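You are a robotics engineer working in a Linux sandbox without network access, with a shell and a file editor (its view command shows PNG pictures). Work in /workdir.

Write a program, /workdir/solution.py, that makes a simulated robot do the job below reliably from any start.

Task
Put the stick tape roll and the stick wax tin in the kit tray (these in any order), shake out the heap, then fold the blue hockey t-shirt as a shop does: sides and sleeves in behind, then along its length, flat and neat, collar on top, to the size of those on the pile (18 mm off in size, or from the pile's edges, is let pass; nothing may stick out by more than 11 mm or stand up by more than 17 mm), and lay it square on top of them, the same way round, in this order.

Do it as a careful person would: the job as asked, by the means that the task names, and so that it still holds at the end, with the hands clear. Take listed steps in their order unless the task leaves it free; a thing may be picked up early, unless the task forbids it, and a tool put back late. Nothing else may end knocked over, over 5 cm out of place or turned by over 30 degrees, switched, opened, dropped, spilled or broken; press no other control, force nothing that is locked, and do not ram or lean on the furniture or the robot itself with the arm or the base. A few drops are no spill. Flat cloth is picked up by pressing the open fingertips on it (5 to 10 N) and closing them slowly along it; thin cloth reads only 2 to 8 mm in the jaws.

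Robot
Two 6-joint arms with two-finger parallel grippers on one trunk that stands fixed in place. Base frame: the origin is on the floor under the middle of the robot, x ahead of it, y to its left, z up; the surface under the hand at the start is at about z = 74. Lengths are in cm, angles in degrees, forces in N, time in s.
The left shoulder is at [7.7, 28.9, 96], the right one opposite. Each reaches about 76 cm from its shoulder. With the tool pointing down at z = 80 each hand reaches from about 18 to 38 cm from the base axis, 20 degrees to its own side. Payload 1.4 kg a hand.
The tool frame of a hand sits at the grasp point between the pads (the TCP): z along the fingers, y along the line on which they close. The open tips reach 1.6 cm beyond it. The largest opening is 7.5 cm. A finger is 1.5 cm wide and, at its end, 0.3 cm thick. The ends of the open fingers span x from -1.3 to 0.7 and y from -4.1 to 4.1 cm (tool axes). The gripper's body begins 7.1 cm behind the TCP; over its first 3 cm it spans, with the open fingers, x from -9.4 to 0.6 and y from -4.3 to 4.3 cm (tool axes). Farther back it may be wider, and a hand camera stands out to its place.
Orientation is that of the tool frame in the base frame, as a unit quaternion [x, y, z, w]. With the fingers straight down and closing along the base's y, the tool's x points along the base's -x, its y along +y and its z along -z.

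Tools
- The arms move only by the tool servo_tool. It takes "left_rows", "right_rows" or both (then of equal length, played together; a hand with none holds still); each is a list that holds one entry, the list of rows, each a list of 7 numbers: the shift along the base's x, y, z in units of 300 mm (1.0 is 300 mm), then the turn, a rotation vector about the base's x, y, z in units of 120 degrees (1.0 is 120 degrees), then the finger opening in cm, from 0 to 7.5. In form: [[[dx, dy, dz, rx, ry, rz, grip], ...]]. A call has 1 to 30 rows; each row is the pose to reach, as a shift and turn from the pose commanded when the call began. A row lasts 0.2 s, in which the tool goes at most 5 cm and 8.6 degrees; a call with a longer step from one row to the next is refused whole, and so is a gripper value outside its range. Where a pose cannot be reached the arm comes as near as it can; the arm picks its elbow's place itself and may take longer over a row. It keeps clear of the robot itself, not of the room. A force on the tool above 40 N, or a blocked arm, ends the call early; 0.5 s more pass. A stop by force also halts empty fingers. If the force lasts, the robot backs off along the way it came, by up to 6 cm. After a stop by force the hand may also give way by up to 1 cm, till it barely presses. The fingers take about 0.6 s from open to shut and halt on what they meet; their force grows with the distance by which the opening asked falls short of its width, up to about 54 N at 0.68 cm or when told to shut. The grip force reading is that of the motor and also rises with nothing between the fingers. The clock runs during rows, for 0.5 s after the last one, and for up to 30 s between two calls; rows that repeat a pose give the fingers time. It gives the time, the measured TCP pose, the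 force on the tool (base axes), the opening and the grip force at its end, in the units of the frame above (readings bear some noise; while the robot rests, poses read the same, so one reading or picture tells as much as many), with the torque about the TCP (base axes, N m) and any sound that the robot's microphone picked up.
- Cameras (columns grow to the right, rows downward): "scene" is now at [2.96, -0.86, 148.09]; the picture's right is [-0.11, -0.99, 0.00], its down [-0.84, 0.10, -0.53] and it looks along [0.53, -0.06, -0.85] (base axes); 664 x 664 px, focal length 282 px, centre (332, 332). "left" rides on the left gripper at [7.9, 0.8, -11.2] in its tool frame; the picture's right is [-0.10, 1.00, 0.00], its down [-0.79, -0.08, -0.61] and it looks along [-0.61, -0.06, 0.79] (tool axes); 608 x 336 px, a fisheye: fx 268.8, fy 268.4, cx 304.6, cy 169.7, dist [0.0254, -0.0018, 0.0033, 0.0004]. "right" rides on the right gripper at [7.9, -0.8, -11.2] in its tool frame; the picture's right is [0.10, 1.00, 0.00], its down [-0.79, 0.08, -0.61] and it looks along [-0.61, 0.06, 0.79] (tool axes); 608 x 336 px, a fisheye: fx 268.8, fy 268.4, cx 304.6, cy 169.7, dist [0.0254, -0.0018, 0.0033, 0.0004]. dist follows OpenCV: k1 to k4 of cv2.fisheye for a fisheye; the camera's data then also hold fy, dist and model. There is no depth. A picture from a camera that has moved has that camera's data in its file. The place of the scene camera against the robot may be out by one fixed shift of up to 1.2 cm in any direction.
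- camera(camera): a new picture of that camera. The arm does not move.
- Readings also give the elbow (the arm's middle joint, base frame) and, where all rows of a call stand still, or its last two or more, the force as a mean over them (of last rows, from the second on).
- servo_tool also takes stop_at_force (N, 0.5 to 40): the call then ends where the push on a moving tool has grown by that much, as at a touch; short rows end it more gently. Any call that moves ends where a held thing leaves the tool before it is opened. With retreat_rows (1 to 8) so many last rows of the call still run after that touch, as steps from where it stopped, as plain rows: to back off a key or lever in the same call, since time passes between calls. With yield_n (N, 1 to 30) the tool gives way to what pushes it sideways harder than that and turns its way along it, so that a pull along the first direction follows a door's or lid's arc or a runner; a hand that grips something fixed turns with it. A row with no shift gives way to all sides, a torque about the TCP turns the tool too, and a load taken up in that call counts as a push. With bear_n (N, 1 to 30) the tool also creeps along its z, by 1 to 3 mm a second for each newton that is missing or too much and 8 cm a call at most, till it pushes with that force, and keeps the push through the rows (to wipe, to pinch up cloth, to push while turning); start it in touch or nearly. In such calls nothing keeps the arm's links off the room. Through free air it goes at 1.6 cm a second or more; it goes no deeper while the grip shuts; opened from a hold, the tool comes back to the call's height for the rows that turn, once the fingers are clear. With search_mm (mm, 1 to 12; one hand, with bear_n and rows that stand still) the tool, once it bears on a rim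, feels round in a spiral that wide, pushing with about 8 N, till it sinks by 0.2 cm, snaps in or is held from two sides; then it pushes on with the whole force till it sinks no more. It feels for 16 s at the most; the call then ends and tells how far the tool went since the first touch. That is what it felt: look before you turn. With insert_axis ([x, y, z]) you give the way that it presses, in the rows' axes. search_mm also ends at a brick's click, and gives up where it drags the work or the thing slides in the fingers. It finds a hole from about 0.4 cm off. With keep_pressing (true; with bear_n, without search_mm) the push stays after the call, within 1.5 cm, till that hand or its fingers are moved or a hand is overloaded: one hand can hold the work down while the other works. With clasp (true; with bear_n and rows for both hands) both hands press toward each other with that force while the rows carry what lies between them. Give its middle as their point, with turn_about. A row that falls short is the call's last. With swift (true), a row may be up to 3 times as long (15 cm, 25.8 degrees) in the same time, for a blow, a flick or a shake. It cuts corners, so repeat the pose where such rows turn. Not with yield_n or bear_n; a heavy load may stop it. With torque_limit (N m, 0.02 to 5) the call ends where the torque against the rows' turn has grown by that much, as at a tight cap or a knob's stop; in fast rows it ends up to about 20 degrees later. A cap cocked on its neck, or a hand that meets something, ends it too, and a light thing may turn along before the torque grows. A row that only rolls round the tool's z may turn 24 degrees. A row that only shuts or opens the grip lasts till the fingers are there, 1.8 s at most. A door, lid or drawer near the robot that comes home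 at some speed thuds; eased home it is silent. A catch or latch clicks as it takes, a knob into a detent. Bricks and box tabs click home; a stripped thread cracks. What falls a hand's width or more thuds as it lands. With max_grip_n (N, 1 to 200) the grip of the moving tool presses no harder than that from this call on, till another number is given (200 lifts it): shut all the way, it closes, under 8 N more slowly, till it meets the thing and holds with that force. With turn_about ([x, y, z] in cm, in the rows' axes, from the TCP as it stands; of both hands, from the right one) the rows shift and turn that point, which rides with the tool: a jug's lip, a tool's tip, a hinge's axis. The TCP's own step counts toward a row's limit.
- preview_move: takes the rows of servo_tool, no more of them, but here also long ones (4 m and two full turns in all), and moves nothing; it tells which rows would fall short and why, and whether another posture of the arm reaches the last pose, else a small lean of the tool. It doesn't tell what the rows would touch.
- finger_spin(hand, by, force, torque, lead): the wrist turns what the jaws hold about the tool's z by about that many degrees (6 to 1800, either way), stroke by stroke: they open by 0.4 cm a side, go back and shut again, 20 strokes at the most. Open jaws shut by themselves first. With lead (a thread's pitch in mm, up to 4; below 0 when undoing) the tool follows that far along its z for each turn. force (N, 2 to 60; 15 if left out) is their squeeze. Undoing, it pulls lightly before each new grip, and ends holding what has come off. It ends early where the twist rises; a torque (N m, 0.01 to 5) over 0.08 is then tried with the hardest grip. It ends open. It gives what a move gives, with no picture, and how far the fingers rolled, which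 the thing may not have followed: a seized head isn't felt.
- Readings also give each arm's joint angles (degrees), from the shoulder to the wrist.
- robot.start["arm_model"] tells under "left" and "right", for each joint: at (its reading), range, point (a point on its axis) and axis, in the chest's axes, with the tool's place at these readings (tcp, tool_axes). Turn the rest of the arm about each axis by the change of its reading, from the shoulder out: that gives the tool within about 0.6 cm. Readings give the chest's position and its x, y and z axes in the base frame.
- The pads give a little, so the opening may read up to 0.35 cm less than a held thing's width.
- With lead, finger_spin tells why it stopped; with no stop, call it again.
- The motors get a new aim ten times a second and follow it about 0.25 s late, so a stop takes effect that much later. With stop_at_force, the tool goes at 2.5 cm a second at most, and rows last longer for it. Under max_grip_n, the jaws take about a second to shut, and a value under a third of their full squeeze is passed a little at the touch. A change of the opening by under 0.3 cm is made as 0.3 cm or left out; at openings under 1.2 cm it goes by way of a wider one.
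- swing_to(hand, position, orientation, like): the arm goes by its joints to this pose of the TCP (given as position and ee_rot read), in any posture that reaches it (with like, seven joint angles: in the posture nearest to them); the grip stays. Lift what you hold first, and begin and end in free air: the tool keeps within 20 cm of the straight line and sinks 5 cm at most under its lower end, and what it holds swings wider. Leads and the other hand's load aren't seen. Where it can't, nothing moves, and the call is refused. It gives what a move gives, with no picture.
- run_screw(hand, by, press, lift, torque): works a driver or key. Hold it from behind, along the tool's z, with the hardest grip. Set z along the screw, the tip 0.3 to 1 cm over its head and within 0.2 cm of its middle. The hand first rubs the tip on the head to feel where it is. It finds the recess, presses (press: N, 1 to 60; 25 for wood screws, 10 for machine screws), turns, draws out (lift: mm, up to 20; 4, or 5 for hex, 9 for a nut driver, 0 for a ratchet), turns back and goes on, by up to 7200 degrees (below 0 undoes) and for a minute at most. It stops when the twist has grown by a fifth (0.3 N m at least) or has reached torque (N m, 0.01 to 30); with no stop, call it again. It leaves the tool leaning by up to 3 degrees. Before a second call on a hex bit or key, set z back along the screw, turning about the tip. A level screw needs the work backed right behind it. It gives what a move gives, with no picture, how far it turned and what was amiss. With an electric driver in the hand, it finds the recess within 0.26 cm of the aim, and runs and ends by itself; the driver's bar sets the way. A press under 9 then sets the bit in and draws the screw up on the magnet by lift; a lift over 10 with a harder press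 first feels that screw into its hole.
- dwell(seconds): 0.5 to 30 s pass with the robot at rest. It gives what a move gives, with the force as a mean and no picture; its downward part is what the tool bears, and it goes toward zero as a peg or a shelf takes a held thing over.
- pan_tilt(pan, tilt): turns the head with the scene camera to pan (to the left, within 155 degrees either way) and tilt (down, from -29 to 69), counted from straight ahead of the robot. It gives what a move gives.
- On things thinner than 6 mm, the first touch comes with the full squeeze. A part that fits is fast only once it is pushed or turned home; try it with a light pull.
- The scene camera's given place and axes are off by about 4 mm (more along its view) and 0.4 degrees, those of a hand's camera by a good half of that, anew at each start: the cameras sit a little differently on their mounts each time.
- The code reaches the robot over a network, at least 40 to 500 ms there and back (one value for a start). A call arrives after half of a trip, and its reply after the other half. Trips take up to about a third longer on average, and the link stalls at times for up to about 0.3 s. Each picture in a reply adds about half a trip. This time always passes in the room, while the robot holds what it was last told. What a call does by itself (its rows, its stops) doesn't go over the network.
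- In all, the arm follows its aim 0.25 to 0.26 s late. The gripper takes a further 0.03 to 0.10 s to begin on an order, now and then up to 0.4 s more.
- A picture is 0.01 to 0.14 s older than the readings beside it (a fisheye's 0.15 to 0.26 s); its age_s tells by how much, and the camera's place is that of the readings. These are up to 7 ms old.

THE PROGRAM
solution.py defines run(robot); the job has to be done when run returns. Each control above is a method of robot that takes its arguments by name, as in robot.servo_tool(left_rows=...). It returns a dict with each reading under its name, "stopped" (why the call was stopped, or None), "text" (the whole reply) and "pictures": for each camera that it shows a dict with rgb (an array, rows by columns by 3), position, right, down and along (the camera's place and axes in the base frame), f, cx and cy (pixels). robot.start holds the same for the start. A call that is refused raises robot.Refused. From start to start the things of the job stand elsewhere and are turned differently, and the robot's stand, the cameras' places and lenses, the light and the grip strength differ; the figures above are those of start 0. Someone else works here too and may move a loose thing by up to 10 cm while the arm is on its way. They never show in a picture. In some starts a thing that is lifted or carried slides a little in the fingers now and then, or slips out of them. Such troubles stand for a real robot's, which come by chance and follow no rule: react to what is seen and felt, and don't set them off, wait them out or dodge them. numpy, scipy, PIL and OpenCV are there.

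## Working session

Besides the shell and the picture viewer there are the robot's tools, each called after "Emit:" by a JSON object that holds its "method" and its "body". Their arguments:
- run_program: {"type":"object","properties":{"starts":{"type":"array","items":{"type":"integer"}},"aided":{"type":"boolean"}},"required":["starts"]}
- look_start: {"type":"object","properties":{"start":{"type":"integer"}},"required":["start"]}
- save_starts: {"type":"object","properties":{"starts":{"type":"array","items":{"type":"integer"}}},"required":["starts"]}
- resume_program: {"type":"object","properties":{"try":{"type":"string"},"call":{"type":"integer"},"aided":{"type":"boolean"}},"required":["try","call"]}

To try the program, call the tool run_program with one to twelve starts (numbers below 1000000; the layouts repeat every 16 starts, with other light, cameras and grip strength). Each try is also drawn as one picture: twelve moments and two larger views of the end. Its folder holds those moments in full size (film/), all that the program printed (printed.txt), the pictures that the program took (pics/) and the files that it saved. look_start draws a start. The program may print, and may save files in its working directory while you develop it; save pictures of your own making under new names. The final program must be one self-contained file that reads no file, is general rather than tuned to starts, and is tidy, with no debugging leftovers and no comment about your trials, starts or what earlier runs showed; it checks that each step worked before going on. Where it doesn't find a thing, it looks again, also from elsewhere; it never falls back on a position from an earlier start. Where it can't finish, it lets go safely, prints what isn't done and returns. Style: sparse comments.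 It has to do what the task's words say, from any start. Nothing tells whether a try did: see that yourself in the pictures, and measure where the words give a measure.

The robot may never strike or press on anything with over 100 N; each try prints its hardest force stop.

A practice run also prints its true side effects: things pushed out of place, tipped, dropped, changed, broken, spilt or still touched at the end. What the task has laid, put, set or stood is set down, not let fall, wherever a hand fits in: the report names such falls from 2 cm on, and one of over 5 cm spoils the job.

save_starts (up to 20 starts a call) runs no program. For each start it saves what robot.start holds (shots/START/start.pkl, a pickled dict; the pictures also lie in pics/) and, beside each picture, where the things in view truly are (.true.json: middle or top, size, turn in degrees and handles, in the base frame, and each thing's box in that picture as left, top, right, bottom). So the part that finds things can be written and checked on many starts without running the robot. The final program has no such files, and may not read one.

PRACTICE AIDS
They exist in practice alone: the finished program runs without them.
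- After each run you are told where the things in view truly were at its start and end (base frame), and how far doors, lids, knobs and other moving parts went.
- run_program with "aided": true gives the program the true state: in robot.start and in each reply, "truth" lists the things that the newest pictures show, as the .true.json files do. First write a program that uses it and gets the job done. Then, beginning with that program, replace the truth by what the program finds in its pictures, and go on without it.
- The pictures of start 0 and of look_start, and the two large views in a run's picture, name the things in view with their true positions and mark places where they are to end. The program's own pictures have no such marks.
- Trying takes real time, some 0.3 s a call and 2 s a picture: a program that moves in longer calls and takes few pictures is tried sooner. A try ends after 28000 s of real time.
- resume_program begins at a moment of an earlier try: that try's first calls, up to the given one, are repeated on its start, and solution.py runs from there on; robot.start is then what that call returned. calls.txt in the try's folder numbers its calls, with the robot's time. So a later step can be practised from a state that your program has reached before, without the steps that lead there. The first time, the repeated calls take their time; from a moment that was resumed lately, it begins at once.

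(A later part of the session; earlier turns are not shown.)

```bash
cd /workdir; cat dev/fold.py dev/tow.py
```

```text
# ---------------------------------------------------------------- where to fold

HALF = np.array([9.3, 9.3])
HELD = np.array([(1.8, 15.2), (37.4, 23.9)])
LENGTH = 48.6
LEFT_AT_HEM, RIGHT_AT_HEM = ('left', 'right'), ('right', 'left')


def strain(hand, points, height=0.0, facing=None):
    """How awkward it is for the fingertips to be at the points."""
    points = np.reshape(points, (-1, 2))
    if facing is not None:
        height -= 0.13 * beyond(abs(wrap(facing - radial(hand, points[0]), 180)), 15)
    far = stretch_to(hand, points)
    over = beyond(far, 58 + height)
    return float((over + 0.5 * over ** 2 + 4 * beyond(22 + 0.4 * np.clip(far - 44, 0, 16), points[:, 0])).sum())


def crowding(boxes, points, room):
    short = [beyond(room, distance_to_box(box, size, points).min()) for box, size in zip(boxes, (TRAY, PILE)) if box]
    return float(sum(3 * s + 1.5 * s ** 2 for s in short))


def hem_hold(A, G, s):
    """The point of the side seam nearest to the hem that lies on the table."""
    return G(1.8 + beyond(A.edge + 0.8, G(1.8, s * 16.1)[0]), s * 16.1)


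def cuff_holds(G, s):
    """Points along the cuff, from the sleeve's tip back."""
    back = np.arange(9.0)
    return G(37.8 - 0.88 * back, s * (25.2 - 0.45 * back))


def side_cost(A, boxes, G, s, hands):
    """For taking up the side s of the t-shirt at G, with one hand at the hem corner and one at the cuff."""
    at_cuff, cuff = min(((strain(hands[1], p, 2.5) + 6 * i, p) for i, p in enumerate(cuff_holds(G, s)[::2])), key=lambda o: o[0])
    hem, camera = hem_hold(A, G, s), cuff - 12 * dirv(radial(hands[1], cuff))
    return (strain(hands[0], hem, np.interp(hem[0], (23, 30, 50), (-8, -5, 0))) + at_cuff
            + 3 * beyond(G.local(hem)[0], 2.3) ** 1.5 + crowding(boxes, np.array([hem, cuff]), 5)
            + crowding(boxes, camera, 4) * (stretch_to(hands[1], cuff) > 57))


def turned_in_cost(G, s, hands):
    return sum(strain(h, G(a, s * (2 * half - b - 1.0)), 5) for h, (a, b), half in zip(hands, HELD, HALF))


def shoulder_pull(A, G):
    """How far the strip at G has to slide toward its hem for both hands to reach its shoulders, and at what cost."""
    def cost(pull):
        return (sum(strain(h, G(46.4 - pull, s * 9.5), -1, G.yaw - s * 32) for h, s in SIDE.items())
                + beyond(A.edge - 13, G(-pull, 0)[0]) ** 1.5 + 0.15 * pull + 2 * (pull > 0))

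    pull = min(range(0, 31, 2), key=cost)
    return pull, cost(pull)


def rolling_place(A, G):
    """How far along its length the strip at G has to move for the last fold, and at what cost."""
    def cost(ahead):
        hands = sum(strain(h, G(ahead + 44, s * 8.3), 12 + 6 * math.sin(math.radians(G.yaw))) + strain(h, G(ahead + 5, s * 8.3), 2)
                    for h, s in SIDE.items())
        return hands + 0.6 * (beyond(A.edge + 0.5, G(ahead, np.array([-10, 10]))[:, 0]) ** 1.5).sum() + 0.03 * ahead

    ahead = min(range(-10, 30, 2), key=cost)
    return ahead, cost(ahead)


def plan_second_side(A, F, boxes):
    """Cost and place for turning in the right side, once it is held, and for the fold after that."""
    def cost(G, drawn_by):
        rim = np.concatenate([G(np.arange(0, 52, 3.0), b) for b in (-10.4, 10.4)])
        return (turned_in_cost(G, -1, LEFT_AT_HEM) + shoulder_pull(A, G)[1] + rolling_place(A, G)[1] + crowding(boxes, rim, 2.5)
                + 0.5 * drawn_by + 5 * (drawn_by > 0))

    return min(((cost(G, d), G) for d in (0, 5, 10) for G in [Frame(F(0, -d), F.yaw)]), key=lambda o: o[0])


def plan_first_side(A, F, tray):
    """Cost, place and hands for drawing the open t-shirt by its left side to where all the folds are within reach."""
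    boxes = (tray, A.pile)

    def cost(q, hands):
        G = Frame(q, q[2])
        rim = np.concatenate([G(np.arange(0, 52, 3.0), b) for b in (-10.4, 10.4)])
        moved = norm(G.o - F.o) + 0.4 * abs(G.yaw - F.yaw)
        return (strain(hands[1], G(37.4, 21.4), 15) + turned_in_cost(G, 1, hands) + side_cost(A, boxes, G, -1, LEFT_AT_HEM)
                + plan_second_side(A, G, boxes)[0] + crowding(boxes, rim, 2.5)
                + 0.1 * moved + 0.25 * abs(G.yaw - F.yaw) + 12 * (moved > 0) + 2 * beyond(G.o[0], F.o[0] + 0.2 * (G.o - F.o)[1]))

    options = []
    for hands in (LEFT_AT_HEM, RIGHT_AT_HEM):
        start = min(((F.o[0], y, yaw) for y in range(-10, 9, 6) for yaw in (-10, 2)), key=lambda q: cost(q, hands))
        for q in (climb(lambda q: -cost(q, hands), start, (2, 3, 4), 3)[0], (*F.o, F.yaw)):
            options.append((cost(q, hands) + side_cost(A, boxes, F, 1, hands), Frame(q, q[2]), hands))
    return min(options, key=lambda o: o[0])


# ---------------------------------------------------------------- folding

def first_in_reach(A, hand, points, yaw, slack):
    return next((p for p in points if all(stance(A, hand, p + [d, 0], yaw, slack)[1] is not None for d in (-0.5, 0.5))), points[-1])


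def take_side(A, F, mask, s, hands):
    """Returns the points of the t-shirt that the hands hold, as (a, distance from the middle line)."""
    H, S = fit_part(mask, F, (4, s * 18)), fit_part(mask, F, (34, s * 24))
    H = F if F(0, s * 18)[0] < A.edge else H
    log('  parts', H(0, s * 18) - F(0, s * 18), H.yaw - F.yaw, S(33, s * 24) - F(33, s * 24), S.yaw - F.yaw)  # DEV
    seam = hem_hold(A, H, s) + np.arange(9)[:, None] * H.u
    corner = first_in_reach(A, hands[0], seam, F.yaw + s * 25, 50)
    at_hem = pinch(A, hands[0], corner, F.yaw + s * 25, 0.2 * F.u - 0.8 * s * F.v, mask, slack=50)
    make_way(A, hands[0], -s * F.v)
    cuff = first_in_reach(A, hands[1], cuff_holds(S, s), S.yaw + s * 10, 40)
    at_cuff = pinch(A, hands[1], cuff, S.yaw + s * 10, -0.4 * S.u - 0.5 * s * S.v, mask)
    return np.array([H.local(at_hem), S.local(at_cuff)]) * [1, s]


def draw_side(A, G, s, hands, held, heights):
    """Draws the t-shirt to G by the held side."""
    ends = {h: G(a, s * (b - 0.22 * z), z) + xyz(A.offset[h], 0) for h, (a, b), z in zip(hands, held, heights)}
    carry(A, {h: ([xyz(0.8 * A.tip(h) + 0.2 * end, end[2]), end], tool(G.yaw)) for h, end in ends.items()}, 2.0)
    facts(A, 'drawn', True)  # DEV


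def turn_in(A, G, s, hands, held, aims):
    """Folds the held side over, the hands' cameras telling how wide the flap is."""
    paths = {}
    for h, (a, b), aim, short in zip(hands, held, aims, (3.4, 2.7)):
        first, crest = A.tip(h), 1.7 + 0.58 * (b - 9.8)
        end = G(a + 0.4, s * (2 * aim - b + short), 2.6 + A.floor[h]) + xyz(A.offset[h], 0)
        arch = [xyz(first + (end - first) * t, max(TABLE + A.floor[h] + crest * k, first[2] * (t < 0.6)))
                for t, k in ((0.1, 0.5), (0.28, 0.9), (0.5, 1), (0.78, 0.72))]
        paths[h] = ([*arch, end], facing_within(h, end, G.yaw - s * 22))
    carry(A, paths, 3.0)
    for look in range(2):
        shifts = {}
        for h, (a, b), aim in zip(hands, held, aims):
            view, tip, z = A.close_up(h), A.felt_tip(h)[:2], 0.6 + A.floor[h]
            flap = middling(cloth_ends(view, tip + np.arange(-5, 4.1)[:, None] * G.u, s * G.v, z, b - 3))
            wide = 0.75 * (look == 0) if flap is None else b - 1.5 - flap - aim
            if h == hands[0]:
                hem = middling(cloth_ends(view, tip - s * np.arange(2.5, 6)[:, None] * G.v, -G.u, z - 0.3, a + 6))
                along = 0.0 if hem is None else np.clip(a + 0.4 - hem, -3, 3)
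            log('  flap', h, 'held', a, b, 'aim', aim, 'flap', flap, 'wide', wide, 'hem', hem, 'tip', A.felt_tip(h), 'floor', A.floor[h], 'pitch', pitch_of(A.cmd[h][1]))  # DEV
            shifts[h] = xyz(along * G.u - s * G.v * np.clip(1.8 * wide, -1.2, 6), 0) + to_height(A, h, 2.0)
        if look and max(map(norm, shifts.values())) < 1.0:
            break
        nudge(A, shifts)
    facts(A, 'held', True)  # DEV
    let_go(A, {h: -2.5 * s * G.v for h in SIDE})
    return G


def fold_first_side(A, view, mask, F):
    cost, G, hands = plan_first_side(A, F, A.tray)
    log('place', G.o, G.yaw, hands, cost, 'without the tray', plan_first_side(A, F, None)[0])  # DEV
    if in_the_way(A.tray) and cost > plan_first_side(A, F, None)[0] + 8 and clear_tray(A):
        return F
    too_far = stretch_to(hands[1], cuff_holds(F, 1)[0]) > 66 and norm(G.o - F.o) > 5
    if too_far and clear_tray(A):
        return F
    held = take_side(A, F, mask, 1, hands)
    if too_far:
        G = Frame((max(A.edge, 24), -6), 0)
        draw_side(A, G, 1, hands, held, (2.0, 2.5))
        let_go(A, {h: 2.5 * G.v for h in SIDE})
        return G
    if norm(G.o - F.o) > 0:
        draw_side(A, G, 1, hands, held, (max(4.0, norm(held[0] - HALF_SHIRT[0]) + 1.5), 11.5))
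    return turn_in(A, G, 1, hands, held, HALF - 0.3)


def fold_line(view, F):
    """How far the cloth goes to the left at the hem and at the sleeves."""
    return [middling(cloth_ends(view, F(a, 0 * a), F.v, 0.8, 32)) for a in (np.arange(1.5, 12), np.arange(28.0, 44))]


def fold_second_side(A, view, mask, F):
    """Makes up for what the first fold is too wide or too narrow."""
    aims = HALF - [0.3, 0] + np.clip(HALF - fold_line(view, F), -2.4, 2.4)
    log('   first', cloth_ends(view, F(np.arange(1.5, 48, 3), np.zeros(16)), F.v, 0.8, 22), aims)  # DEV
    G, held = plan_second_side(A, F, (A.tray, A.pile))[1], take_side(A, F, mask, -1, LEFT_AT_HEM)
    log('place 2', G.o, F.o)  # DEV
    if norm(G.o - F.o) > 0:
        draw_side(A, G, -1, LEFT_AT_HEM, held, (3.0, 5.0))
    return turn_in(A, G, -1, LEFT_AT_HEM, held, aims)


def fold_strip(A, view, mask, F):
    """Slides the strip within reach if it has to, or else folds it along its length."""
    pull = shoulder_pull(A, F)[0]
    log('pull', pull, rolling_place(A, F))  # DEV
    if pull:
        a = next((a for a in range(6 + pull // 3, 44) if F(a - pull, 0)[0] > max(A.edge + 2.5, 24)), 44)
        slide(A, F(a, 0), F(a - pull, 0))
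        return F
    side_view(A, F(34, 0), [90, 80, 70, 60], 18, 1.5, 'strip')  # DEV
    points = GRID[mask]
    for h, s in SIDE.items():
        out = dirv(F.yaw + s * 58)
        corner = points[np.argsort(points @ out)[-6:]].mean(0)
        pinch(A, h, corner - 1.6 * out, F.yaw - s * 32, -0.6 * out, mask, 3.0, 0.9, slack=20)
    return roll_over(A, F)


def roll_over(A, F):
    """Draws the strip into place and rolls its upper half over the lower, low enough to keep the sleeves in."""
    a, b = np.array([F.local(A.felt_tip(h) - xyz(A.offset[h], 0)) for h in SIDE]).T
    span, yaws = abs(b[0] - b[1]) / 2 - 0.2, {h: yaw_of(A.cmd[h][1]) for h in SIDE}

    def over(G, way, face=85):
        return {h: ([G(a, s * span, z + A.floor[h]) + xyz(A.offset[h], 0) for a, z in way],
                    facing_within(h, G(way[-1][0], s * span), yaws[h] + wrap(G.yaw - s * face - yaws[h], 180))) for h, s in SIDE.items()}

    draw = max(rolling_place(A, Frame(F(0, b.mean()), F.yaw))[0], 1)
    H = Frame(F(draw, b.mean()), F.yaw)
    carry(A, over(H, [(a.mean() - draw + 1, 3), (44, 8)], 32), 2.5)
    lower = A.scene().plan('blue', TABLE + 0.6) & drawn(H(np.array([4, 22, 22, 4]), np.array([-18, -18, 18, 18])))
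    facts(A, 'ahead'); log('HEM', 'draw', draw, H.o, H.yaw, 'span', span, area(lower))  # DEV
    if area(lower) > 300:
        seen = oblong(GRID[lower], F.yaw)[0]
        log('HEM', seen.o, seen.yaw)  # DEV
        if abs(seen.yaw - F.yaw) < 14 and abs(H.local(seen.o)[1]) < 6:
            H = Frame(seen(-4, 0), seen.yaw)
    carry(A, over(H, [(35, 7.5), (24, 7.5)]), 3.5)
    carry(A, over(H, [(16, 8), (11, 7.5)]), 3.5)
    for look in range(2):
        to_hem, to_side = {}, {}
        for h, s in SIDE.items():
            view, tip, z = A.close_up(h), A.felt_tip(h)[:2], 0.6 + A.floor[h]
            hem = middling(cloth_ends(view, tip - s * np.arange(0.0, 4)[:, None] * H.v, -H.u, z, 17))
            to_hem[h] = H.local(tip - A.offset[h])[0] if hem is None else hem
            to_side[s] = middling(cloth_ends(view, tip - (to_hem[h] - np.arange(0.7, 3, 0.5))[:, None] * H.u, s * H.v, z, 6))
            log('  sights', h, hem, to_side[s], H.local(tip - A.offset[h]))  # DEV
        sideways = 0.0 if None in to_side.values() else np.clip((to_side[1] - to_side[-1]) / 2, -2.5, 2.5)
        if look: break  # DEV
        ends = {h: A.tip(h) + xyz(H.u * (7.0 - to_hem[h]) + H.v * sideways, 0) for h in SIDE}
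        carry(A, {h: ([end, end + to_height(A, h, OPT.get('low', 2.5))], A.cmd[h][1]) for h, end in ends.items()}, 1.5)
    facts(A, 'down', True)  # DEV
    let_go(A, {h: -6.0 * H.u - 1.5 * s * H.v for h, s in SIDE.items()})
    return Frame(H(24, 0), H.yaw + 180)


def smooth_collar(A, view, mask, F):
    """Strokes the collar's end forward where it has curled back over the print."""
    start, end = F(8, 0), F(24, 0)
    options = {h: stance(A, h, [start, F(21, 0)], F.yaw, 30) for h in SIDE}
    hand = min(options, key=lambda h: options[h][0])
    touch(A, hand, start, options[hand][1], 7.0, force=3)
    A.move(hand, A.cmd[hand][0] + 4.5 * UP, n=3)
    low, stroke = A.tip(hand) + to_height(A, hand, 2.0), xyz(end - start, 0)
    A.glide({hand: ([low, low + stroke, low + stroke + 5 * UP], A.cmd[hand][1])}, 2.0)
    return F


# ---------------------------------------------------------------- onto the pile

STACKED = object()
GYRATION = 77.0


def towing_path(A, start, goal, trail):
    """The hand's places and headings that take the point trailing it from start to goal, each (point, heading)."""
    t = np.linspace(0, 1, 41)
    distance = norm(goal[0] - start[0])

    def roll(q):
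        headings = np.interp(t, np.linspace(0, 1, 9), [start[1], *q[1:], goal[1]])
        steps = dirv((headings[1:] + headings[:-1]) / 2) * q[0] / 40
        points = start[0] + np.r_[[[0, 0]], np.cumsum(steps, 0)]
        return points + trail * dirv(headings), headings, points

    def residuals(q):
        hand, headings, points = roll(q)
        late = 1 + 2 * np.clip(1.5 - (1 - t[1:]) * distance / 16, 0, 1)
        return np.r_[6 * (points[-1] - goal[0]), 2 * beyond(stretch_to('right', hand), 70), 0.15 * (q[0] - distance),
                     0.06 * late * np.diff(headings), beyond(min(A.edge + 8, start[0][0]), points[:, 0])]

    bearing = goal[1] + wrap(heading(goal[0] - start[0]) - goal[1])
    guess = np.interp(np.arange(1, 8), (0, 3, 5, 8), (start[1], bearing, bearing, goal[1]))
    bounds = ([0, *(guess - 30 - 2 * distance)], [1.6 * distance + 5, *(guess + 30 + 2 * distance)])
    return roll(least_squares(residuals, [distance, *guess], bounds=bounds).x)


def drape(A, points):
    return PILE_TOP * np.clip(1.15 - distance_to_box(A.pile, PILE, points) / 8, 0, 1)


def take_fold(A, view, F, held):
    """Pinches all layers at the point held of the packet's fold."""
    mask = view.cloth(1.2 + float(drape(A, F(*held))))
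    pinch(A, 'right', F(*held), F.yaw + 90, -0.3 * dirv(F.yaw + heading(held)), mask, 4.6, 1.2, 0.3, slack=20)


def measure_packet(A, view, mask, F):
    A.park('right', angle=85)
    view = A.scene()
    A.pile = find_pile(view) or A.pile
    mask = view.cloth(1.2)
    F, length, sides = oblong(GRID[mask], F.yaw)
    A.packet = (Frame(F(length / 2, 0), F.yaw), np.array([length, np.median(np.diff(sides))]))
    facts(A, 'packet'); log('PACKET', F.o, F.yaw, A.packet[1], 'print', print_area(view, mask, 2.0), 'pile', A.pile.o, A.pile.yaw, '\n', sides.T)  # DEV
    return stack(A, view, mask, A.packet[0])


def stack(A, view, mask, F):
    """Tows the folded t-shirt by a corner at its fold, so that it swings round and comes to lie on the pile."""
    pile, size = A.pile, A.packet[1]
    goal = Frame(pile(-0.4, 0), pile.yaw + 1.6)
    held = (1.7, 3.0) - size / 2
    reach, slant = norm(held), heading(held)
    trail = reach + GYRATION / reach

    def trailing(P, lead=0.0):
        return P(*held) - trail * dirv(P.yaw + slant - lead), P.yaw + slant - lead

    def cost(back):
        P = Frame(F(-back, 0), F.yaw)
        hand, headings, _ = towing_path(A, trailing(P), trailing(goal, 3.5), trail)
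        swept = [box_corners(Frame(p - reach * dirv(a), a - slant), size, [0]) for p, a in zip(hand[:20], headings)]
        hit = beyond(2.0, distance_to_box(A.tray, TRAY, np.concatenate(swept)).min()) if A.tray else 0
        return strain('right', P(*held), 0, P.yaw + slant) + 6 * hit + 0.2 * back + 6 * (back > 0) + crowding((A.tray, pile), P(*held), 8)

    back = min((0, *range(6, 40, 4)), key=cost) if abs(wrap(F.yaw - 180)) < 40 else 0
    log('back', back, [round(cost(b)) for b in (0, *range(6, 40, 4))])  # DEV
    if back:
        A.packet = None
        slide(A, F(-2, 0), F(-2 - back, 0))
        return F
    take_fold(A, view, F, held)
    twist = wrap(yaw_of(A.cmd['right'][1]) - F.yaw - slant)

    def ground(points):
        return np.maximum(drape(A, points), A.felt_tip('right')[2] - TABLE - 1.2 - 0.4 * norm(points - F(*held)))

    for stop in (32, 15, 7, 0):
        hand, headings, points = towing_path(A, trailing(F), trailing(goal, 3.5), trail)
        left = np.linspace(1, 0, len(points)) * norm(np.diff(points, axis=0)).sum()
        n = max(int((left >= stop).sum()), 2)
        hand += A.tip('right')[:2] - hand[0]
        hand = base_of('right') + (hand - base_of('right')) * np.minimum(1, 71 / stretch_to('right', hand))[:, None]
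        lift = np.clip(np.maximum((14 - distance_to_box(pile, PILE, hand)) / 9, (stretch_to('right', hand) - 56) / 10), 0, 1)
        z = TABLE + A.floor['right'] + 1.8 + lift * np.interp(left, (3, 14), (PILE_TOP, 5.5))
        way = through(np.c_[hand, z, headings / 20][:n], 3.0)
        A.play({'right': [(*tip_pose('right', p[:3], facing_within('right', p, 20 * p[3] + twist), 3), 0) for p in way]})
        check_hold(A, ['right'])
        F = guess = Frame(points[n - 1] + (trail - reach) * dirv(headings[n - 1]), headings[n - 1] - slant)
        seen, cover = fit_packet(A.scene(), guess, size, ground)
        F = seen if cover > 0.6 and abs(seen.yaw - guess.yaw) < 35 else guess
        A.packet = (F, size)
        facts(A, 'tow'); state(A, 'right', 'tow'); log('TOW', stop, 'guess', goal.local(guess.o), guess.yaw - goal.yaw, 'seen', goal.local(F.o), F.yaw - goal.yaw, 'cover', cover)  # DEV
    for _ in range(2):
        along, across = Frame(F.o, F.yaw + slant).local(goal.o)
        share = (trail - reach) / trail
        swing = (across * share + math.radians(goal.yaw - F.yaw) * trail * 0.35) / (share ** 2 + 0.35)
        shift = Frame((0, 0), F.yaw + slant)(np.clip(along, 0, 3.0), 0.8 * swing)
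        if norm(shift) < 0.6 or cover < 0.6:
            break
        nudge(A, {'right': xyz(shift * min(1, 4 / norm(shift)), 0)})
        F, cover = fit_packet(A.scene(), F, size, ground)
        log('TRIM', shift, 'seen', goal.local(F.o), F.yaw - goal.yaw, 'cover', cover)  # DEV
    let_go(A, {'right': (0, 0)}, 3.5)
    A.park('right', angle=85)
    return F


def corner_errors(F, goal, size):
    """For each corner of the packet at F, the way to its place at goal, in F's axes."""
    corners = np.array([(1, 1), (1, -1), (-1, -1), (-1, 1)]) * size / 2
    return corners, F.local(goal(*corners.T)) - corners


def best_tug(A, F, size):
    """Where to pinch the fold and how to move that point, and the error that would be left."""
    corners, errors = corner_errors(F, Frame(A.pile.o, A.pile.yaw + 1.6), size)
    options = [(9.0, None, None)]
    for b in np.linspace(-1, 1, 7) * (size[1] / 2 - 3.0):
        held = np.array([1.7 - size[0] / 2, b])
        if stance(A, 'right', F(*held), F.yaw + 90, 20)[1] is None:
            continue

        def moves(points, pull):
            return pull + (held[0] * pull[1] - held[1] * pull[0]) / GYRATION * points[..., ::-1] * [-1, 1]

        fit = least_squares(lambda f: np.r_[(moves(corners, f) - errors).ravel(), 6 * beyond(-f @ unit(held), 0)], [0.0, 0.0])
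        options.append((float(np.abs(moves(corners, fit.x) - errors).max()), held, moves(held, fit.x)))
    return min(options, key=lambda o: o[0])


def square_up(A, view, mask, F):
    """Tugs at the fold of the t-shirt on the pile where that brings its edges nearer to the pile's."""
    size = A.packet[1]
    error = np.abs(corner_errors(F, Frame(A.pile.o, A.pile.yaw + 1.6), size)[1]).max()
    left, held, move = best_tug(A, F, size)
    facts(A, 'end'); log('END', A.pile.local(F.o), F.yaw - A.pile.yaw - 1.6, 'error', error, 'tug', left, held, move)  # DEV
    if error < OPT.get('square', 1.3) or left > error - 0.5:
        r = radial('right', A.pile.o); side_view(A, A.pile.o, [r], 19, 4.0, 'pile'); side_view(A, A.pile.o, [r - 70, r - 60, r - 50, r - 40], 19, 4.0, 'pile2')  # DEV
        return STACKED
    take_fold(A, view, F, held)
    move = Frame((0, 0), F.yaw)(*(move + 0.5 * unit(held)))
    raised = A.tip('right') + to_height(A, 'right', PILE_TOP + 1.5)
    carry(A, {'right': ([raised, raised + xyz(move, 0)], A.cmd['right'][1])}, 1.2)
    facts(A, 'tug', True)  # DEV
    let_go(A, {'right': (0, 0)}, 3.5)
    A.park('right', angle=85)
    return F
```

```bash
cd /workdir; cat dev/things.py dev/dbg.py dev/mk.sh
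```

```text
# ---------------------------------------------------------------- tape roll and wax tin

GRASP_Z = TABLE + 2.3
HEAD = (-18, 55)


def on_table(A, spare=0.0):
    return (GRID[..., 0] > A.edge - spare) & (GRID[..., 1] < A.end + spare - 1)


def overhang(A):
    return np.abs(GRID[..., 0] - A.edge + 3) < 3


def look_for(A, find):
    """find(view) in the usual view, then with the arms farther off, then with the head turned."""
    A.park(angle=85 if A.packet else 50)
    found = find(A.scene())
    if found is None:
        A.park(angle=85)
        for pan, tilt in (HEAD, (15, 50), (-45, 50), (0, 69), (-15, 35)):
            A.robot.pan_tilt(pan=pan, tilt=tilt)
            found = find(A.scene())
            if found is not None:
                break
        A.robot.pan_tilt(pan=HEAD[0], tilt=HEAD[1])
    return found


def choose_slot(tray, hand, taken):
    """A place in the tray, in its own axes, that leaves room for the other thing."""
    slots = np.array([(a, b) for a in np.arange(-4, 4.1, 0.5) for b in np.arange(-1.6, 1.7, 0.8)])
    far = stretch_to(hand, tray(*slots.T))
    cost = 0.4 * np.maximum(far - 61, 0) ** 2 + np.abs(slots[:, 1]) + 1.5 * np.maximum(np.abs(slots[:, 0]) - 3.5, 0)
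    others = slots if taken is None else tray.local(taken)[None]
    total = cost[:, None] + (cost if taken is None else 0) + 2.0 * np.maximum(7.2 - norm(slots[:, None] - others), 0) ** 2
    i, j = np.unravel_index(total.argmin(), total.shape)
    return slots[j if taken is None and far[j] > far[i] else i]


def holding_point(p, R, z):
    return xyz(p - 0.6 * R[:2, 2] + 0.3 * R[:2, 0], z)


def plan_carry(hand, p, target, obstacles):
    """Cost and tool axes for taking a round thing at p and for setting it down, still level, at target."""
    room, options = outside_by(obstacles), []
    for pitch in range(0, 46, 5):
        puts = [(tip, tool(radial(hand, target), pitch + tip)) for tip in (0, 5, 10, 15) if pitch + tip <= 50]
        puts = [(tip, R) for tip, R in puts if min(margin(hand, holding_point(target, R, GRASP_Z + h), R) for h in (0.5, 5)) >= 3]
        for off in range(-75, 76, 15) if puts else ():
            take = tool(radial(hand, p) + off, pitch)
            at = holding_point(p, take, GRASP_Z)
            if min(margin(hand, at + h * UP, take) for h in (0, 6)) >= 3:
                *fingers, camera = sample(room, to_cell([p + 4.2 * take[:2, 1], p - 4.2 * take[:2, 1], (at + take @ CAMERA)[:2]]), 9)
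                cost = (0.1 * pitch + 0.6 * puts[0][0] + 0.03 * abs(off) + 4 * sum(max(2.0 - f, 0) for f in fingers)
                        + 0.15 * max(pitch - 25, 0) * max(4.0 - max(camera, 0), 0))
                options.append((cost, take, puts[0][1]))
    return min(options, key=lambda o: o[0], default=None)


def come_down(A, hand, name, p, find, grasp, R, opening):
    """Steers the open fingers by the hand's camera, in which find(view) tells p anew, to the place grasp(p)."""
    A.travel({hand: (grasp(p + A.offset[hand]) + 5.5 * UP, R, opening)}, clear=TABLE + 14)
    for look in range(4):
        A.last = A.robot.dwell(seconds=0.5)
        seen = find(A.close_up(hand))
        if seen is None or norm(seen - p) > 3.5:
            raise Trouble(f'the {name} is not where it was')
        miss = grasp(seen) + 3.0 * UP - A.pos(hand)
        log('  seen', seen - p, 'miss', miss)  # DEV
        if look and abs(miss @ R[:, 1]) < 0.4 and norm(miss) < 1.0:
            break
        A.move(hand, A.cmd[hand][0] + miss, n=3)
    A.offset[hand] = seen - p
    A.move(hand, A.cmd[hand][0] + miss - 3.0 * UP, n=4, stop_at_force=14)
    if A.pos(hand)[2] > grasp(seen)[2] + 1.2:
        raise Trouble(f'a finger came down on the {name}')


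def take_round(A, hand, name, p, take):
    near = on_table(A, 0.5) & (norm(GRID - p) < 18)
    come_down(A, hand, name, p, lambda view: find_round(view, name, near), lambda p: holding_point(p, take, GRASP_Z), take, 7.5)
    A.move(hand, grip=0, max_grip_n=36)
    state(A, hand, 'gripped')  # DEV
    if abs(A.width(hand) - ROUND[name][1]) > 0.8:
        raise Trouble(f'the {name} is not in the fingers')


def put_round(A, hand, name, slot, take, put):
    size, level = ROUND[name][1], A.pos(hand)[2]
    for _ in range(3):
        over = holding_point(A.tray(*slot) + A.offset[hand], put, level + 5.5)
        A.travel({hand: (over, leaned(hand, over, put), 0)}, clear=level + 5.5)
        seen = find_tray(A.scene(), on_table(A), A.tray)
        log('  tray', A.tray.o, A.tray.yaw, seen and (seen.o, seen.yaw))  # DEV
        if seen is not None and norm(seen(*slot) - A.tray(*slot)) < 1.5:
            break
        A.tray = look_for(A, lambda view: find_tray(view, on_table(A))) or A.tray
        slot = slot if norm(A.tray(*slot) - over[:2]) < norm(A.tray(*-slot) - over[:2]) else -slot
        put = rot(UP, radial(hand, A.tray(*slot)) - yaw_of(put)) @ put
    rest = level + 0.5 + 2.5 * abs(take[2, 2] - put[2, 2])
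    for share in (1, 0.4):
        if abs(A.width(hand) - size) > 1.0:
            raise Trouble(f'the {name} slipped out')
        low = holding_point(A.tray(*slot * share) + A.offset[hand], put, rest) + A.cmd[hand][0] - A.pos(hand)
        put = leaned(hand, low + 4.5 * UP, put, 1.0)
        A.move(hand, low + 4.5 * UP, put, n=2)
        A.move(hand, low, n=5, stop_at_force=10)
        state(A, hand, 'put')  # DEV
        if A.pos(hand)[2] < rest + 1.2:
            break
        A.move(hand, xyz(A.cmd[hand][0], rest + 4.5), n=2)
    else:
        raise Trouble(f'the {name} does not go down in the tray')
    A.move(hand, grip=min(size + 1.0, 7.5), max_grip_n=200)
    over = A.cmd[hand][0] + 8 * UP - 2 * xyz(put[:, 2], 0)
    A.move(hand, over, leaned(hand, over, put), n=4)


def clutter(A, view):
    return (view.plan('blue') | view.plan('teal', ROUND_TOP) | view.plan('dark', ROUND_TOP - 1)) & on_table(A)


def tray_grips(T):
    """Places on the tray's walls, each with the heading of its wall."""
    for turn in (0, 90, 180, 270):
        W, (length, width) = Frame(T.o, T.yaw + turn), TRAY[::-1] if turn % 180 else TRAY
        yield from (Frame(W(3.5 - length / 2, s * (width / 2 - 0.3)), W.yaw) for s in (1, -1))


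def slide_tray(A, goals):
    """Takes the tray by a wall and slides it to the handiest of the goals."""
    T, hand, options = A.tray, 'left', []
    room = outside_by(clutter(A, A.scene()) & (distance_to_box(T, TRAY, GRID) > 0.5))

    def grasp(p, R):
        return xyz(p, TABLE + 1.7) - TIP * R[:, 2]

    for G in (Frame(goal.o, T.yaw + wrap(goal.yaw + k - T.yaw)) for goal in goals for k in (0, 180)):
        swept = [box_corners(Frame(T.o + (G.o - T.o) * t, T.yaw + (G.yaw - T.yaw) * t), TRAY, [0]) for t in np.linspace(0.1, 1, 10)]
        bump = beyond(2.0, sample(room, to_cell(np.concatenate(swept)), 9).min())
        for ends in zip(tray_grips(T), tray_grips(G)):
            off = [abs(wrap(W.yaw - radial(hand, W.o))) for W in ends]
            for pitch in range(0, 50, 3) if max(off) < 80 else ():
                poses = [(grasp(W.o + A.offset[hand], tool(W.yaw, pitch)), tool(W.yaw, pitch)) for W in ends]
                if all(margin(hand, p + d, R) >= 2.5 for p, R in poses for d in ((1, 0, 0), 5.5 * UP)):
                    options.append((pitch + 0.2 * sum(off) + 0.1 * abs(G.yaw - T.yaw) + 15 * bump, pitch, G, *ends))
                    break
    if not options:
        raise Trouble('the tray is out of reach')
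    _, pitch, G, start, end = min(options, key=lambda o: o[0])
    log('TRAY', T.o, T.yaw, 'to', G.o, G.yaw, 'grip', start.o, start.yaw, end.o, end.yaw, 'pitch', pitch, 'cost', _)  # DEV

    def find(view):
        seen = find_tray(view, on_table(A, 2), T)
        return seen and Frame(seen.o, T.yaw + wrap(seen.yaw - T.yaw, 180))(*T.local(start.o))

    R = tool(start.yaw, pitch)
    come_down(A, hand, 'tray', start.o, find, lambda p: grasp(p, R), R, 4.0)
    A.tray_home = A.tray_home or T
    A.move(hand, grip=0, n=2)
    state(A, hand, 'wall')  # DEV
    if 0.03 < A.width(hand) < 1.5:
        at, rows = A.cmd[hand][0], []
        for t in through([[0], [1]], 2 / max(norm(G.o - T.o), 4))[:, 0]:
            W, axes = Frame(T.o + (G.o - T.o) * t, T.yaw + (G.yaw - T.yaw) * t), rot(UP, (G.yaw - T.yaw) * t) @ R
            rows.append((at + grasp(W(*T.local(start.o)), axes) - grasp(start.o, R), axes, 0))
        A.play({hand: rows})
        state(A, hand, 'slid')  # DEV
    A.move(hand, grip=3.0)
    over = A.cmd[hand][0] + 7 * UP
    A.move(hand, over, leaned(hand, over, A.cmd[hand][1]), n=3)


def bring_tray(A, goals):
    """Tells whether the tray is seen at one of the goals in the end."""
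    for attempt in range(5):
        A.tray = look_for(A, lambda view: find_tray(view, on_table(A)))
        log('tray at', A.tray and (A.tray.o, A.tray.yaw), [t for t in getattr(A, 'truth', None) or [] if 'tray' in t['name']])  # DEV
        if A.tray and any(norm(A.tray.o - G.o) < 2.8 and abs(wrap(A.tray.yaw - G.yaw, 180)) < 15 for G in goals):
            return True
        try:
            if A.tray and attempt < 4:
                slide_tray(A, goals)
        except Trouble as trouble:
            print('Trying again:', trouble)
            log('TROUBLE', trouble)  # DEV
    return False


def in_the_way(tray):
    return tray is not None and box_corners(tray, TRAY, [0])[:, 1].min() < 24


def clear_tray(A):
    """Slides the tray to the left, to be put back at the end. Tells whether it did."""
    places = [Frame((x, min(29 + half, A.end - 2 - half)), yaw) for x in (62, 66) for yaw, half in ((0, TRAY[1] / 2), (90, TRAY[0] / 2))]
    return in_the_way(A.tray) and bring_tray(A, [G for G in places if not in_the_way(Frame(G.o - [0, 2], G.yaw))])


def stow(A, name, p, taken):
    view = A.scene()
    obstacles = (clutter(A, view) | view.plan('yellow', TABLE + 2)) & (norm(GRID - p) > ROUND[name][1] / 2 + 1.2)
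    options = []
    for hand in SIDE:
        slot = choose_slot(A.tray, hand, taken)
        plan = plan_carry(hand, p, A.tray(*slot), obstacles)
        options += [(*plan, hand, slot)] if plan else []
    if (not options or stretch_to('left', A.tray.o) > 59.5) and clear_tray(A):
        return
    if not options:
        raise Trouble(f'no arm reaches both the {name} and the tray')
    _, take, put, hand, slot = min(options, key=lambda o: o[0])
    log(name, hand, p, slot, 'take', take[:, 2], 'put', put[:, 2])  # DEV
    try:
        take_round(A, hand, name, p, take)
        put_round(A, hand, name, slot, take, put)
    except Trouble:
        if A.grip[hand] == 0:
            if A.width(hand) > 2:
                A.travel({hand: (holding_point(p + A.offset[hand], take, GRASP_Z + 1.5), take, 0)}, clear=GRASP_Z + 5.5)
                A.move(hand, xyz(A.cmd[hand][0], GRASP_Z), n=3, stop_at_force=10)
            A.move(hand, grip=7.5, max_grip_n=200)
        raise


def stow_both(A):
    """Returns the names of the things that are not seen in the tray."""
    for attempt in range(10):
        A.tray = look_for(A, lambda view: find_tray(view, on_table(A)))
        places = {name: look_for(A, lambda view: find_round(view, name, on_table(A, -0.5))) for name in ROUND}
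        places = {name: p for name, p in places.items() if p is not None and A.tray}
        inside = {name: p for name, p in places.items() if distance_to_box(A.tray, np.subtract(TRAY, ROUND[name][1]), p) < 0.5}
        left = [name for name in places if name not in inside]
        log('things', A.tray and A.tray.o, places)  # DEV
        if len(inside) == len(ROUND) or attempt == 9 or (attempt > 1 and not left):
            return [name for name in ROUND if name not in inside]
        try:
            if left:
                name = left[attempt % len(left)]
                stow(A, name, places[name], next(iter(inside.values()), None))
        except Trouble as trouble:
            print('Trying again:', trouble)
            log('TROUBLE', trouble)  # DEV


import os, time, traceback
LOG = open('log.txt', 'a') if __name__ != 'lib' else None
T0 = time.time()
START = int(os.getcwd().split('start')[-1].split('_')[0]) if 'start' in os.getcwd() else 0


def log(*a):
    with np.printoptions(precision=1, suppress=True, linewidth=200):
        print(*[round(x, 2) if isinstance(x, float) else x for x in a], file=LOG, flush=True)


def state(A, hand, tag=''):
    r = A.last
    log(f"{tag:8s} t={r['clock']:.1f} real={time.time() - T0:.0f}", hand, 'tip', A.felt_tip(hand), 'cmd', A.tip(hand), 'F', r[hand + '_ft_force'], 'w', r[hand + '_width'], 'gf', r[hand + '_grasp_force'], r['stopped'] or '')


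def keep(A, tag):
    import json
    from PIL import Image
    if not hasattr(A, 'pic'): return
    os.makedirs('tags', exist_ok=True)
    name = f"tags/{int(A.last['clock']):04d}_{tag}_{A.pic[0]}"
    Image.fromarray(A.pic[1]['rgb']).save(name + '.png')
    json.dump({k: (v.tolist() if isinstance(v, np.ndarray) else v) for k, v in A.pic[1].items() if k != 'rgb'}, open(name + '.json', 'w'), default=str)


def side_view(A, centre, bearings, distance, height, tag):
    if not OPT.get('sides'): return
    for b in bearings:
        R = tool(b, 45); p = xyz(centre - distance * dirv(b), TABLE + height) - TIP * R[:, 2]
        if margin('right', p, R) > 3 and margin('right', p + 6 * UP, R) > 1 and (p + R @ CAMERA)[0] > 18:
            A.travel({'right': (p, R, 7.5)}, clear=TABLE + 13); A.last = A.robot.dwell(seconds=0.5); A.picture('right'); keep(A, tag)
            return True


def press_test(A, F):
    if not OPT.get('press'): return
    for a, b in OPT['press']:
        p = F(a, b); R = stance(A, 'right', p, F.yaw, 90)[1]
        if R is None: continue
        A.travel({'right': (xyz(p + A.offset['right'], TABLE + 9.5) - TIP * R[:, 2], R, 7.0)}, clear=TABLE + 12)
        A.move('right', A.cmd['right'][0] - 4.0 * UP, n=4, stop_at_force=10)
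        A.play({'right': [A.now('right')] * 4}, bear_n=5); state(A, 'right', 'press')
        A.move('right', A.cmd['right'][0] + 7.0 * UP, n=3)
        facts(A, 'pressed', True)


def facts(A, tag='', shoot=False):
    if shoot:
        A.picture('scene')
    keep(A, tag)
    sh = [t for t in getattr(A, 'truth', None) or [] if 'blue' in t['name']]
    if sh:
        pts = np.array(sh[0]['own_corners'] + [sh[0]['neck']])
        log('  PTS', tag, f"t={A.last['clock']:.0f}", ' '.join('%s(%.1f,%.1f,%.1f)' % (n, *p) for n, p in zip('hR hL sL sR nk'.split(), pts)), 'top', sh[0]['top_z'])


import pickle
RUN = int(os.getcwd().split('/')[-1][:3]) if os.getcwd().split('/')[-1][:3].isdigit() else 0


class TimeUp(Exception):
    pass


class Counted:
    def __init__(self, robot, n=0):
        self.r, self.n, self.start, self.Refused = robot, n, robot.start, robot.Refused
        self.limit = OPT.get('real', 1e9)

    def __getattr__(self, name):
        def call(**k):
            if time.time() - T0 > self.limit and name == 'camera' and k['camera'] == 'scene':
                raise TimeUp()
            self.n += 1
            return getattr(self.r, name)(**k)
        return call


def mark(A, name, *args):
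    d = {k: v for k, v in A.__dict__.items() if k not in ('robot', 'last', 'pic')}
    flat = lambda v: ('F', v.o, v.yaw) if hasattr(v, 'yaw') else v
    pickle.dump(({k: flat(v) for k, v in d.items()}, [flat(v) for v in args]), open(f'mark_{A.robot.n}.pkl', 'wb'))
    log('MARK', name, A.robot.n)
    return args[0] if args else None


def restore(robot, run, n):
    A = Arms(Counted(robot, n))
    d, args = pickle.load(open(f'/workdir/runs/{run}/mark_{n}.pkl', 'rb'))
    full = lambda v: Frame(*v[1:]) if isinstance(v, tuple) and isinstance(v[0], str) else v
    A.__dict__.update({k: full(v) for k, v in d.items()})
    return (A, *map(full, args))


COUNT = {}


def stop_here(A, step):
    COUNT[step.__name__] = COUNT.get(step.__name__, 0) + 1
    return A.last['clock'] > OPT.get('clock', 1e9) or step.__name__ == OPT.get('until') or COUNT.get('shake_out', 0) > OPT.get('shakes', 99)

def hem_pull(A, mask):
    facts(A, 'zed')
    points, lift = GRID[mask], way()[3]
    for h, s in SIDE.items():
        out = dirv(180 - s * 35)
        corner = points[np.argsort(points @ out)[-6:]].mean(0)
        pinch(A, h, corner - 2.2 * out, -s * 25, -0.6 * out, mask, slack=50)
    x = A.tip('left')[0]; span = A.tip('left')[1] - A.tip('right')[1] - 0.5
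    carry(A, abreast(span, [(x - 3, lift), (max(x - 14, 24), lift)]), 2.5)
    facts(A, 'mid', True)
    carry(A, abreast(span, [(23, 0.6 * lift), (max(A.edge + 1, 22.5), 2.5)]), 2.5)
    facts(A, 'laid', True); COUNT['laid'] = COUNT.get('laid', 0) + 1
    let_go(A, {h: (-0.5, 1.0 * s) for h, s in SIDE.items()})
    return Frame((A.edge, MIDLINE), 0)
#!/bin/bash
cd /workdir/dev; cat lib.py vis.py things.py moves.py fold.py heap.py tow.py dbg.py main.py "$@" > ../solution.py; python3 -c "import ast;ast.parse(open('../solution.py').read())"
```

```bash
cd /workdir; for s in 0 5 6 8 13 10 7 9 11 2 1 15; do echo "$s $(grep -m1 '^edge' runs/024_start$s/log.txt | cut -c1-20) $(grep -m1 -B3 'left out' runs/024_start$s/log.txt | grep -o 't=[0-9.]* real=[0-9]*' | tail -1) $(grep -m1 'left out' runs/024_start$s/log.txt)"; done; sed -n 1,45p runs/024_start6/log.txt | cut -c1-200; cat runs/024_start6/printed.txt | head -20
```

```text
0 edge 29.0 54.5 {'rea t=93.9 real=161 left out []
5 edge 29.25 45.75 {'r t=88.5 real=153 left out []
6 edge 28.25 50.75 {'r t=80.5 real=145 left out ['wax tin']
8 edge 27.75 56.25 {'r t=54.1 real=93 left out []
13 edge 27.75 55.0 {'re t=67.7 real=137 left out []
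10 edge 23.0 50.25 {'re t=61.2 real=119 left out []
7 edge 24.5 60.0 {'rea t=48.8 real=96 left out []
9 edge 23.25 60.0 {'re t=45.9 real=86 left out []
11 edge 23.75 54.5 {'re t=53.0 real=99 left out []
2 edge 19.25 60.0 {'re t=51.8 real=103 left out []
1 edge 24.0 50.5 {'rea t=63.4 real=107 left out []
15 edge 19.0 45.0 {'rea t=85.9 real=151 left out []
edge 28.25 50.75 {'real': 4200, 'sides': True, 'low': 2.5, 'ways': [(13, 8, 14.0, 4.0), (14, 13, 9.0, 3.0), (12, 9, 12.0, 7.0), (13, 11, 14.0, 6.0), (13, 11, 11.5, 4.0)]}
things [64.7 14.9] {'tape roll': array([49.5, 11.9]), 'wax tin': array([38.1, -4.7])}
tray at (array([64.6, 14.9]), np.float64(10.0)) [{'name': 'tray', 'top': [64.3, 14.0, 74.4], 'size': [12.4, 17.4], 'yaw': -81.0}]
TRAY [64.6 14.9] 10.0 to [62.  35.5] 0.0 grip [58.1 20. ] 10.0 [56.5 41.7] 0.0 pitch 15 cost 22.77
  seen [ 1.1 -1.4] miss [ 1.  -1.4 -2.5]
  seen [ 0.9 -1.5] miss [-0.5  0.  -0. ]
wall     t=19.2 real=37 left tip [58.4 18.7 75.2] cmd [58.7 18.7 75.7] F [5.2, 0.0, 0.2] w 0.24 gf 58.0 
slid     t=22.1 real=43 left tip [57.3 40.7 75.5] cmd [57.  40.4 75.7] F [-4.0, 0.4, -1.6] w 0.24 gf 58.1 
tray at (array([62.7, 35.1]), np.float64(2.0)) [{'name': 'tray', 'top': [62.3, 34.0, 74.4], 'size': [12.4, 17.4], 'yaw': -89.0}, {'name': 'kit tray', 'centre': [62.3, 34.0, 75.7], 'size': [13.0, 18.0,
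things [62.7 35.1] {'tape roll': array([49.5, 11.9]), 'wax tin': array([38.1, -4.7])}
wax tin left [38.1 -4.7] [3.5 0. ] take [ 0.3 -0.4 -0.9] put [ 0.5  0.  -0.9]
  seen [-0.2 -2.8] miss [-1.2 -1.5 -2.7]
  seen [-0.5 -2.8] miss [-0.2  0.   0.2]
gripped  t=40.2 real=78 left tip [37.7 -7.8 75. ] cmd [37.7 -7.8 74.9] F [0.8, 0.7, 6.6] w 4.85 gf 33.6 
   ! stopped in row 10 (left hand): the held thing left the tool; the commanded pose is now the measured one []
TROUBLE an arm did not get there
things [62.7 35.1] {'tape roll': array([49.5, 11.9])}
tape roll left [49.5 11.9] [3.5 0. ] take [ 0.5 -0.2 -0.9] put [ 0.5  0.  -0.9]
  seen [ 0.6 -2. ] miss [ 1.4  0.9 -2.7]
  seen [ 0.5 -1.9] miss [-0.1 -0.1  0.1]
gripped  t=74.0 real=133 left tip [50.3  9.9 74.9] cmd [50.5  9.8 74.9] F [-2.8, 0.6, 0.5] w 5.54 gf 34.3 
  tray [62.7 35.1] 2.0 (array([62.8, 35.2]), np.float64(3.0))
put      t=80.5 real=145 left tip [66.7 33.4 75.5] cmd [66.7 33.3 75.2] F [0.5, 0.0, 6.6] w 5.5 gf 31.4 
things [62.8 34.8] {'tape roll': array([65.6, 33.9])}
left out ['wax tin']
  PTS look t=101 hR(44.2,-13.2,74.1) hL(47.1,-20.2,74.1) sL(43.6,-30.7,74.1) sR(38.3,-18.3,74.1) nk(39.9,-28.9,74.3) top 83.4
FIT 0 [ 22.5 -19.8] 0.0 9.54
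MARK shake_out 87
  outline right at [ 45.8 -28.8] was [0. 0.] now [-0.6 -1.3] misfit 0.25 pitch 0.0 yaw 78.29
shut     t=116.8 real=421 right tip [ 46.  -30.2  74.4] cmd [ 46.  -30.1  74.4] F [-0.9, 0.5, 7.5] w 0.67 gf 21.5 
wait     t=118.0 real=445 right tip [ 46.  -30.2  74.4] cmd [ 46.  -30.1  74.4] F [-1.0, 0.1, 6.8] w 0.67 gf 22.3 
wait     t=119.2 real=468 right tip [ 46.  -30.2  74.5] cmd [ 46.  -30.1  74.9] F [-0.3, 1.3, 3.3] w 0.67 gf 21.8 
wait     t=120.5 real=492 right tip [ 45.9 -30.2  74.7] cmd [ 46.  -30.1  75.4] F [0.2, 1.1, 1.0] w 0.67 gf 21.0 
closed   t=120.5 real=492 right tip [ 45.9 -30.2  74.7] cmd [ 46.  -30.1  75.4] F [0.2, 1.1, 1.0] w 0.67 gf 21.0 
  PTS streak t=133 hR(40.0,8.6,74.9) hL(37.3,-7.3,74.1) sL(38.9,-31.6,88.0) sR(33.6,-9.4,74.2) nk(37.4,-30.7,88.2) top 90.8
  tail left [41.   9.5] [41.   9.5 48.2  6.  50.8  3.8]
  outline left at [41.4  7.2] was [ 0.5 -1.9] now [ 0. -2.] misfit 0.1 pitch 0.0 yaw -79.57
  outline left at [41.4  7.2] was [ 0. -2.] now [-0.5 -1.8] misfit 0.13 pitch 0.0 yaw -79.57
touch    t=141.3 real=838 left tip [41.9  4.9 74.1] cmd [42.   4.9 74.1] F [-1.8, 0.4, 4.6] w 3.38 gf 0.0 
    miss [-1.   0.4] along, across [-0.6 -0.9]
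  outline left at [41.4  7.2] was [-0.5 -1.8] now [-0.5 -2. ] misfit 0.14 pitch 0.0 yaw -79.57
touch    t=144.5 real=890 left tip [41.2  5.5 74. ] cmd [41.2  5.5 74. ] F [-1.1, -0.1, 8.8] w 3.38 gf 0.0 
    miss [-0.3 -0.3] along, across [ 0.3 -0.3]
shut     t=147.4 real=940 left tip [41.4  5.6 74.1] cmd [41.4  5.6 74.1] F [-0.3, -0.2, 7.3] w 0.29 gf 58.0 
closed   t=147.4 real=940 left tip [41.4  5.6 74.1] cmd [41.4  5.6 74.1] F [-0.3, -0.2, 7.3] w 0.29 gf 58.0 
Trying again: an arm did not get there
```

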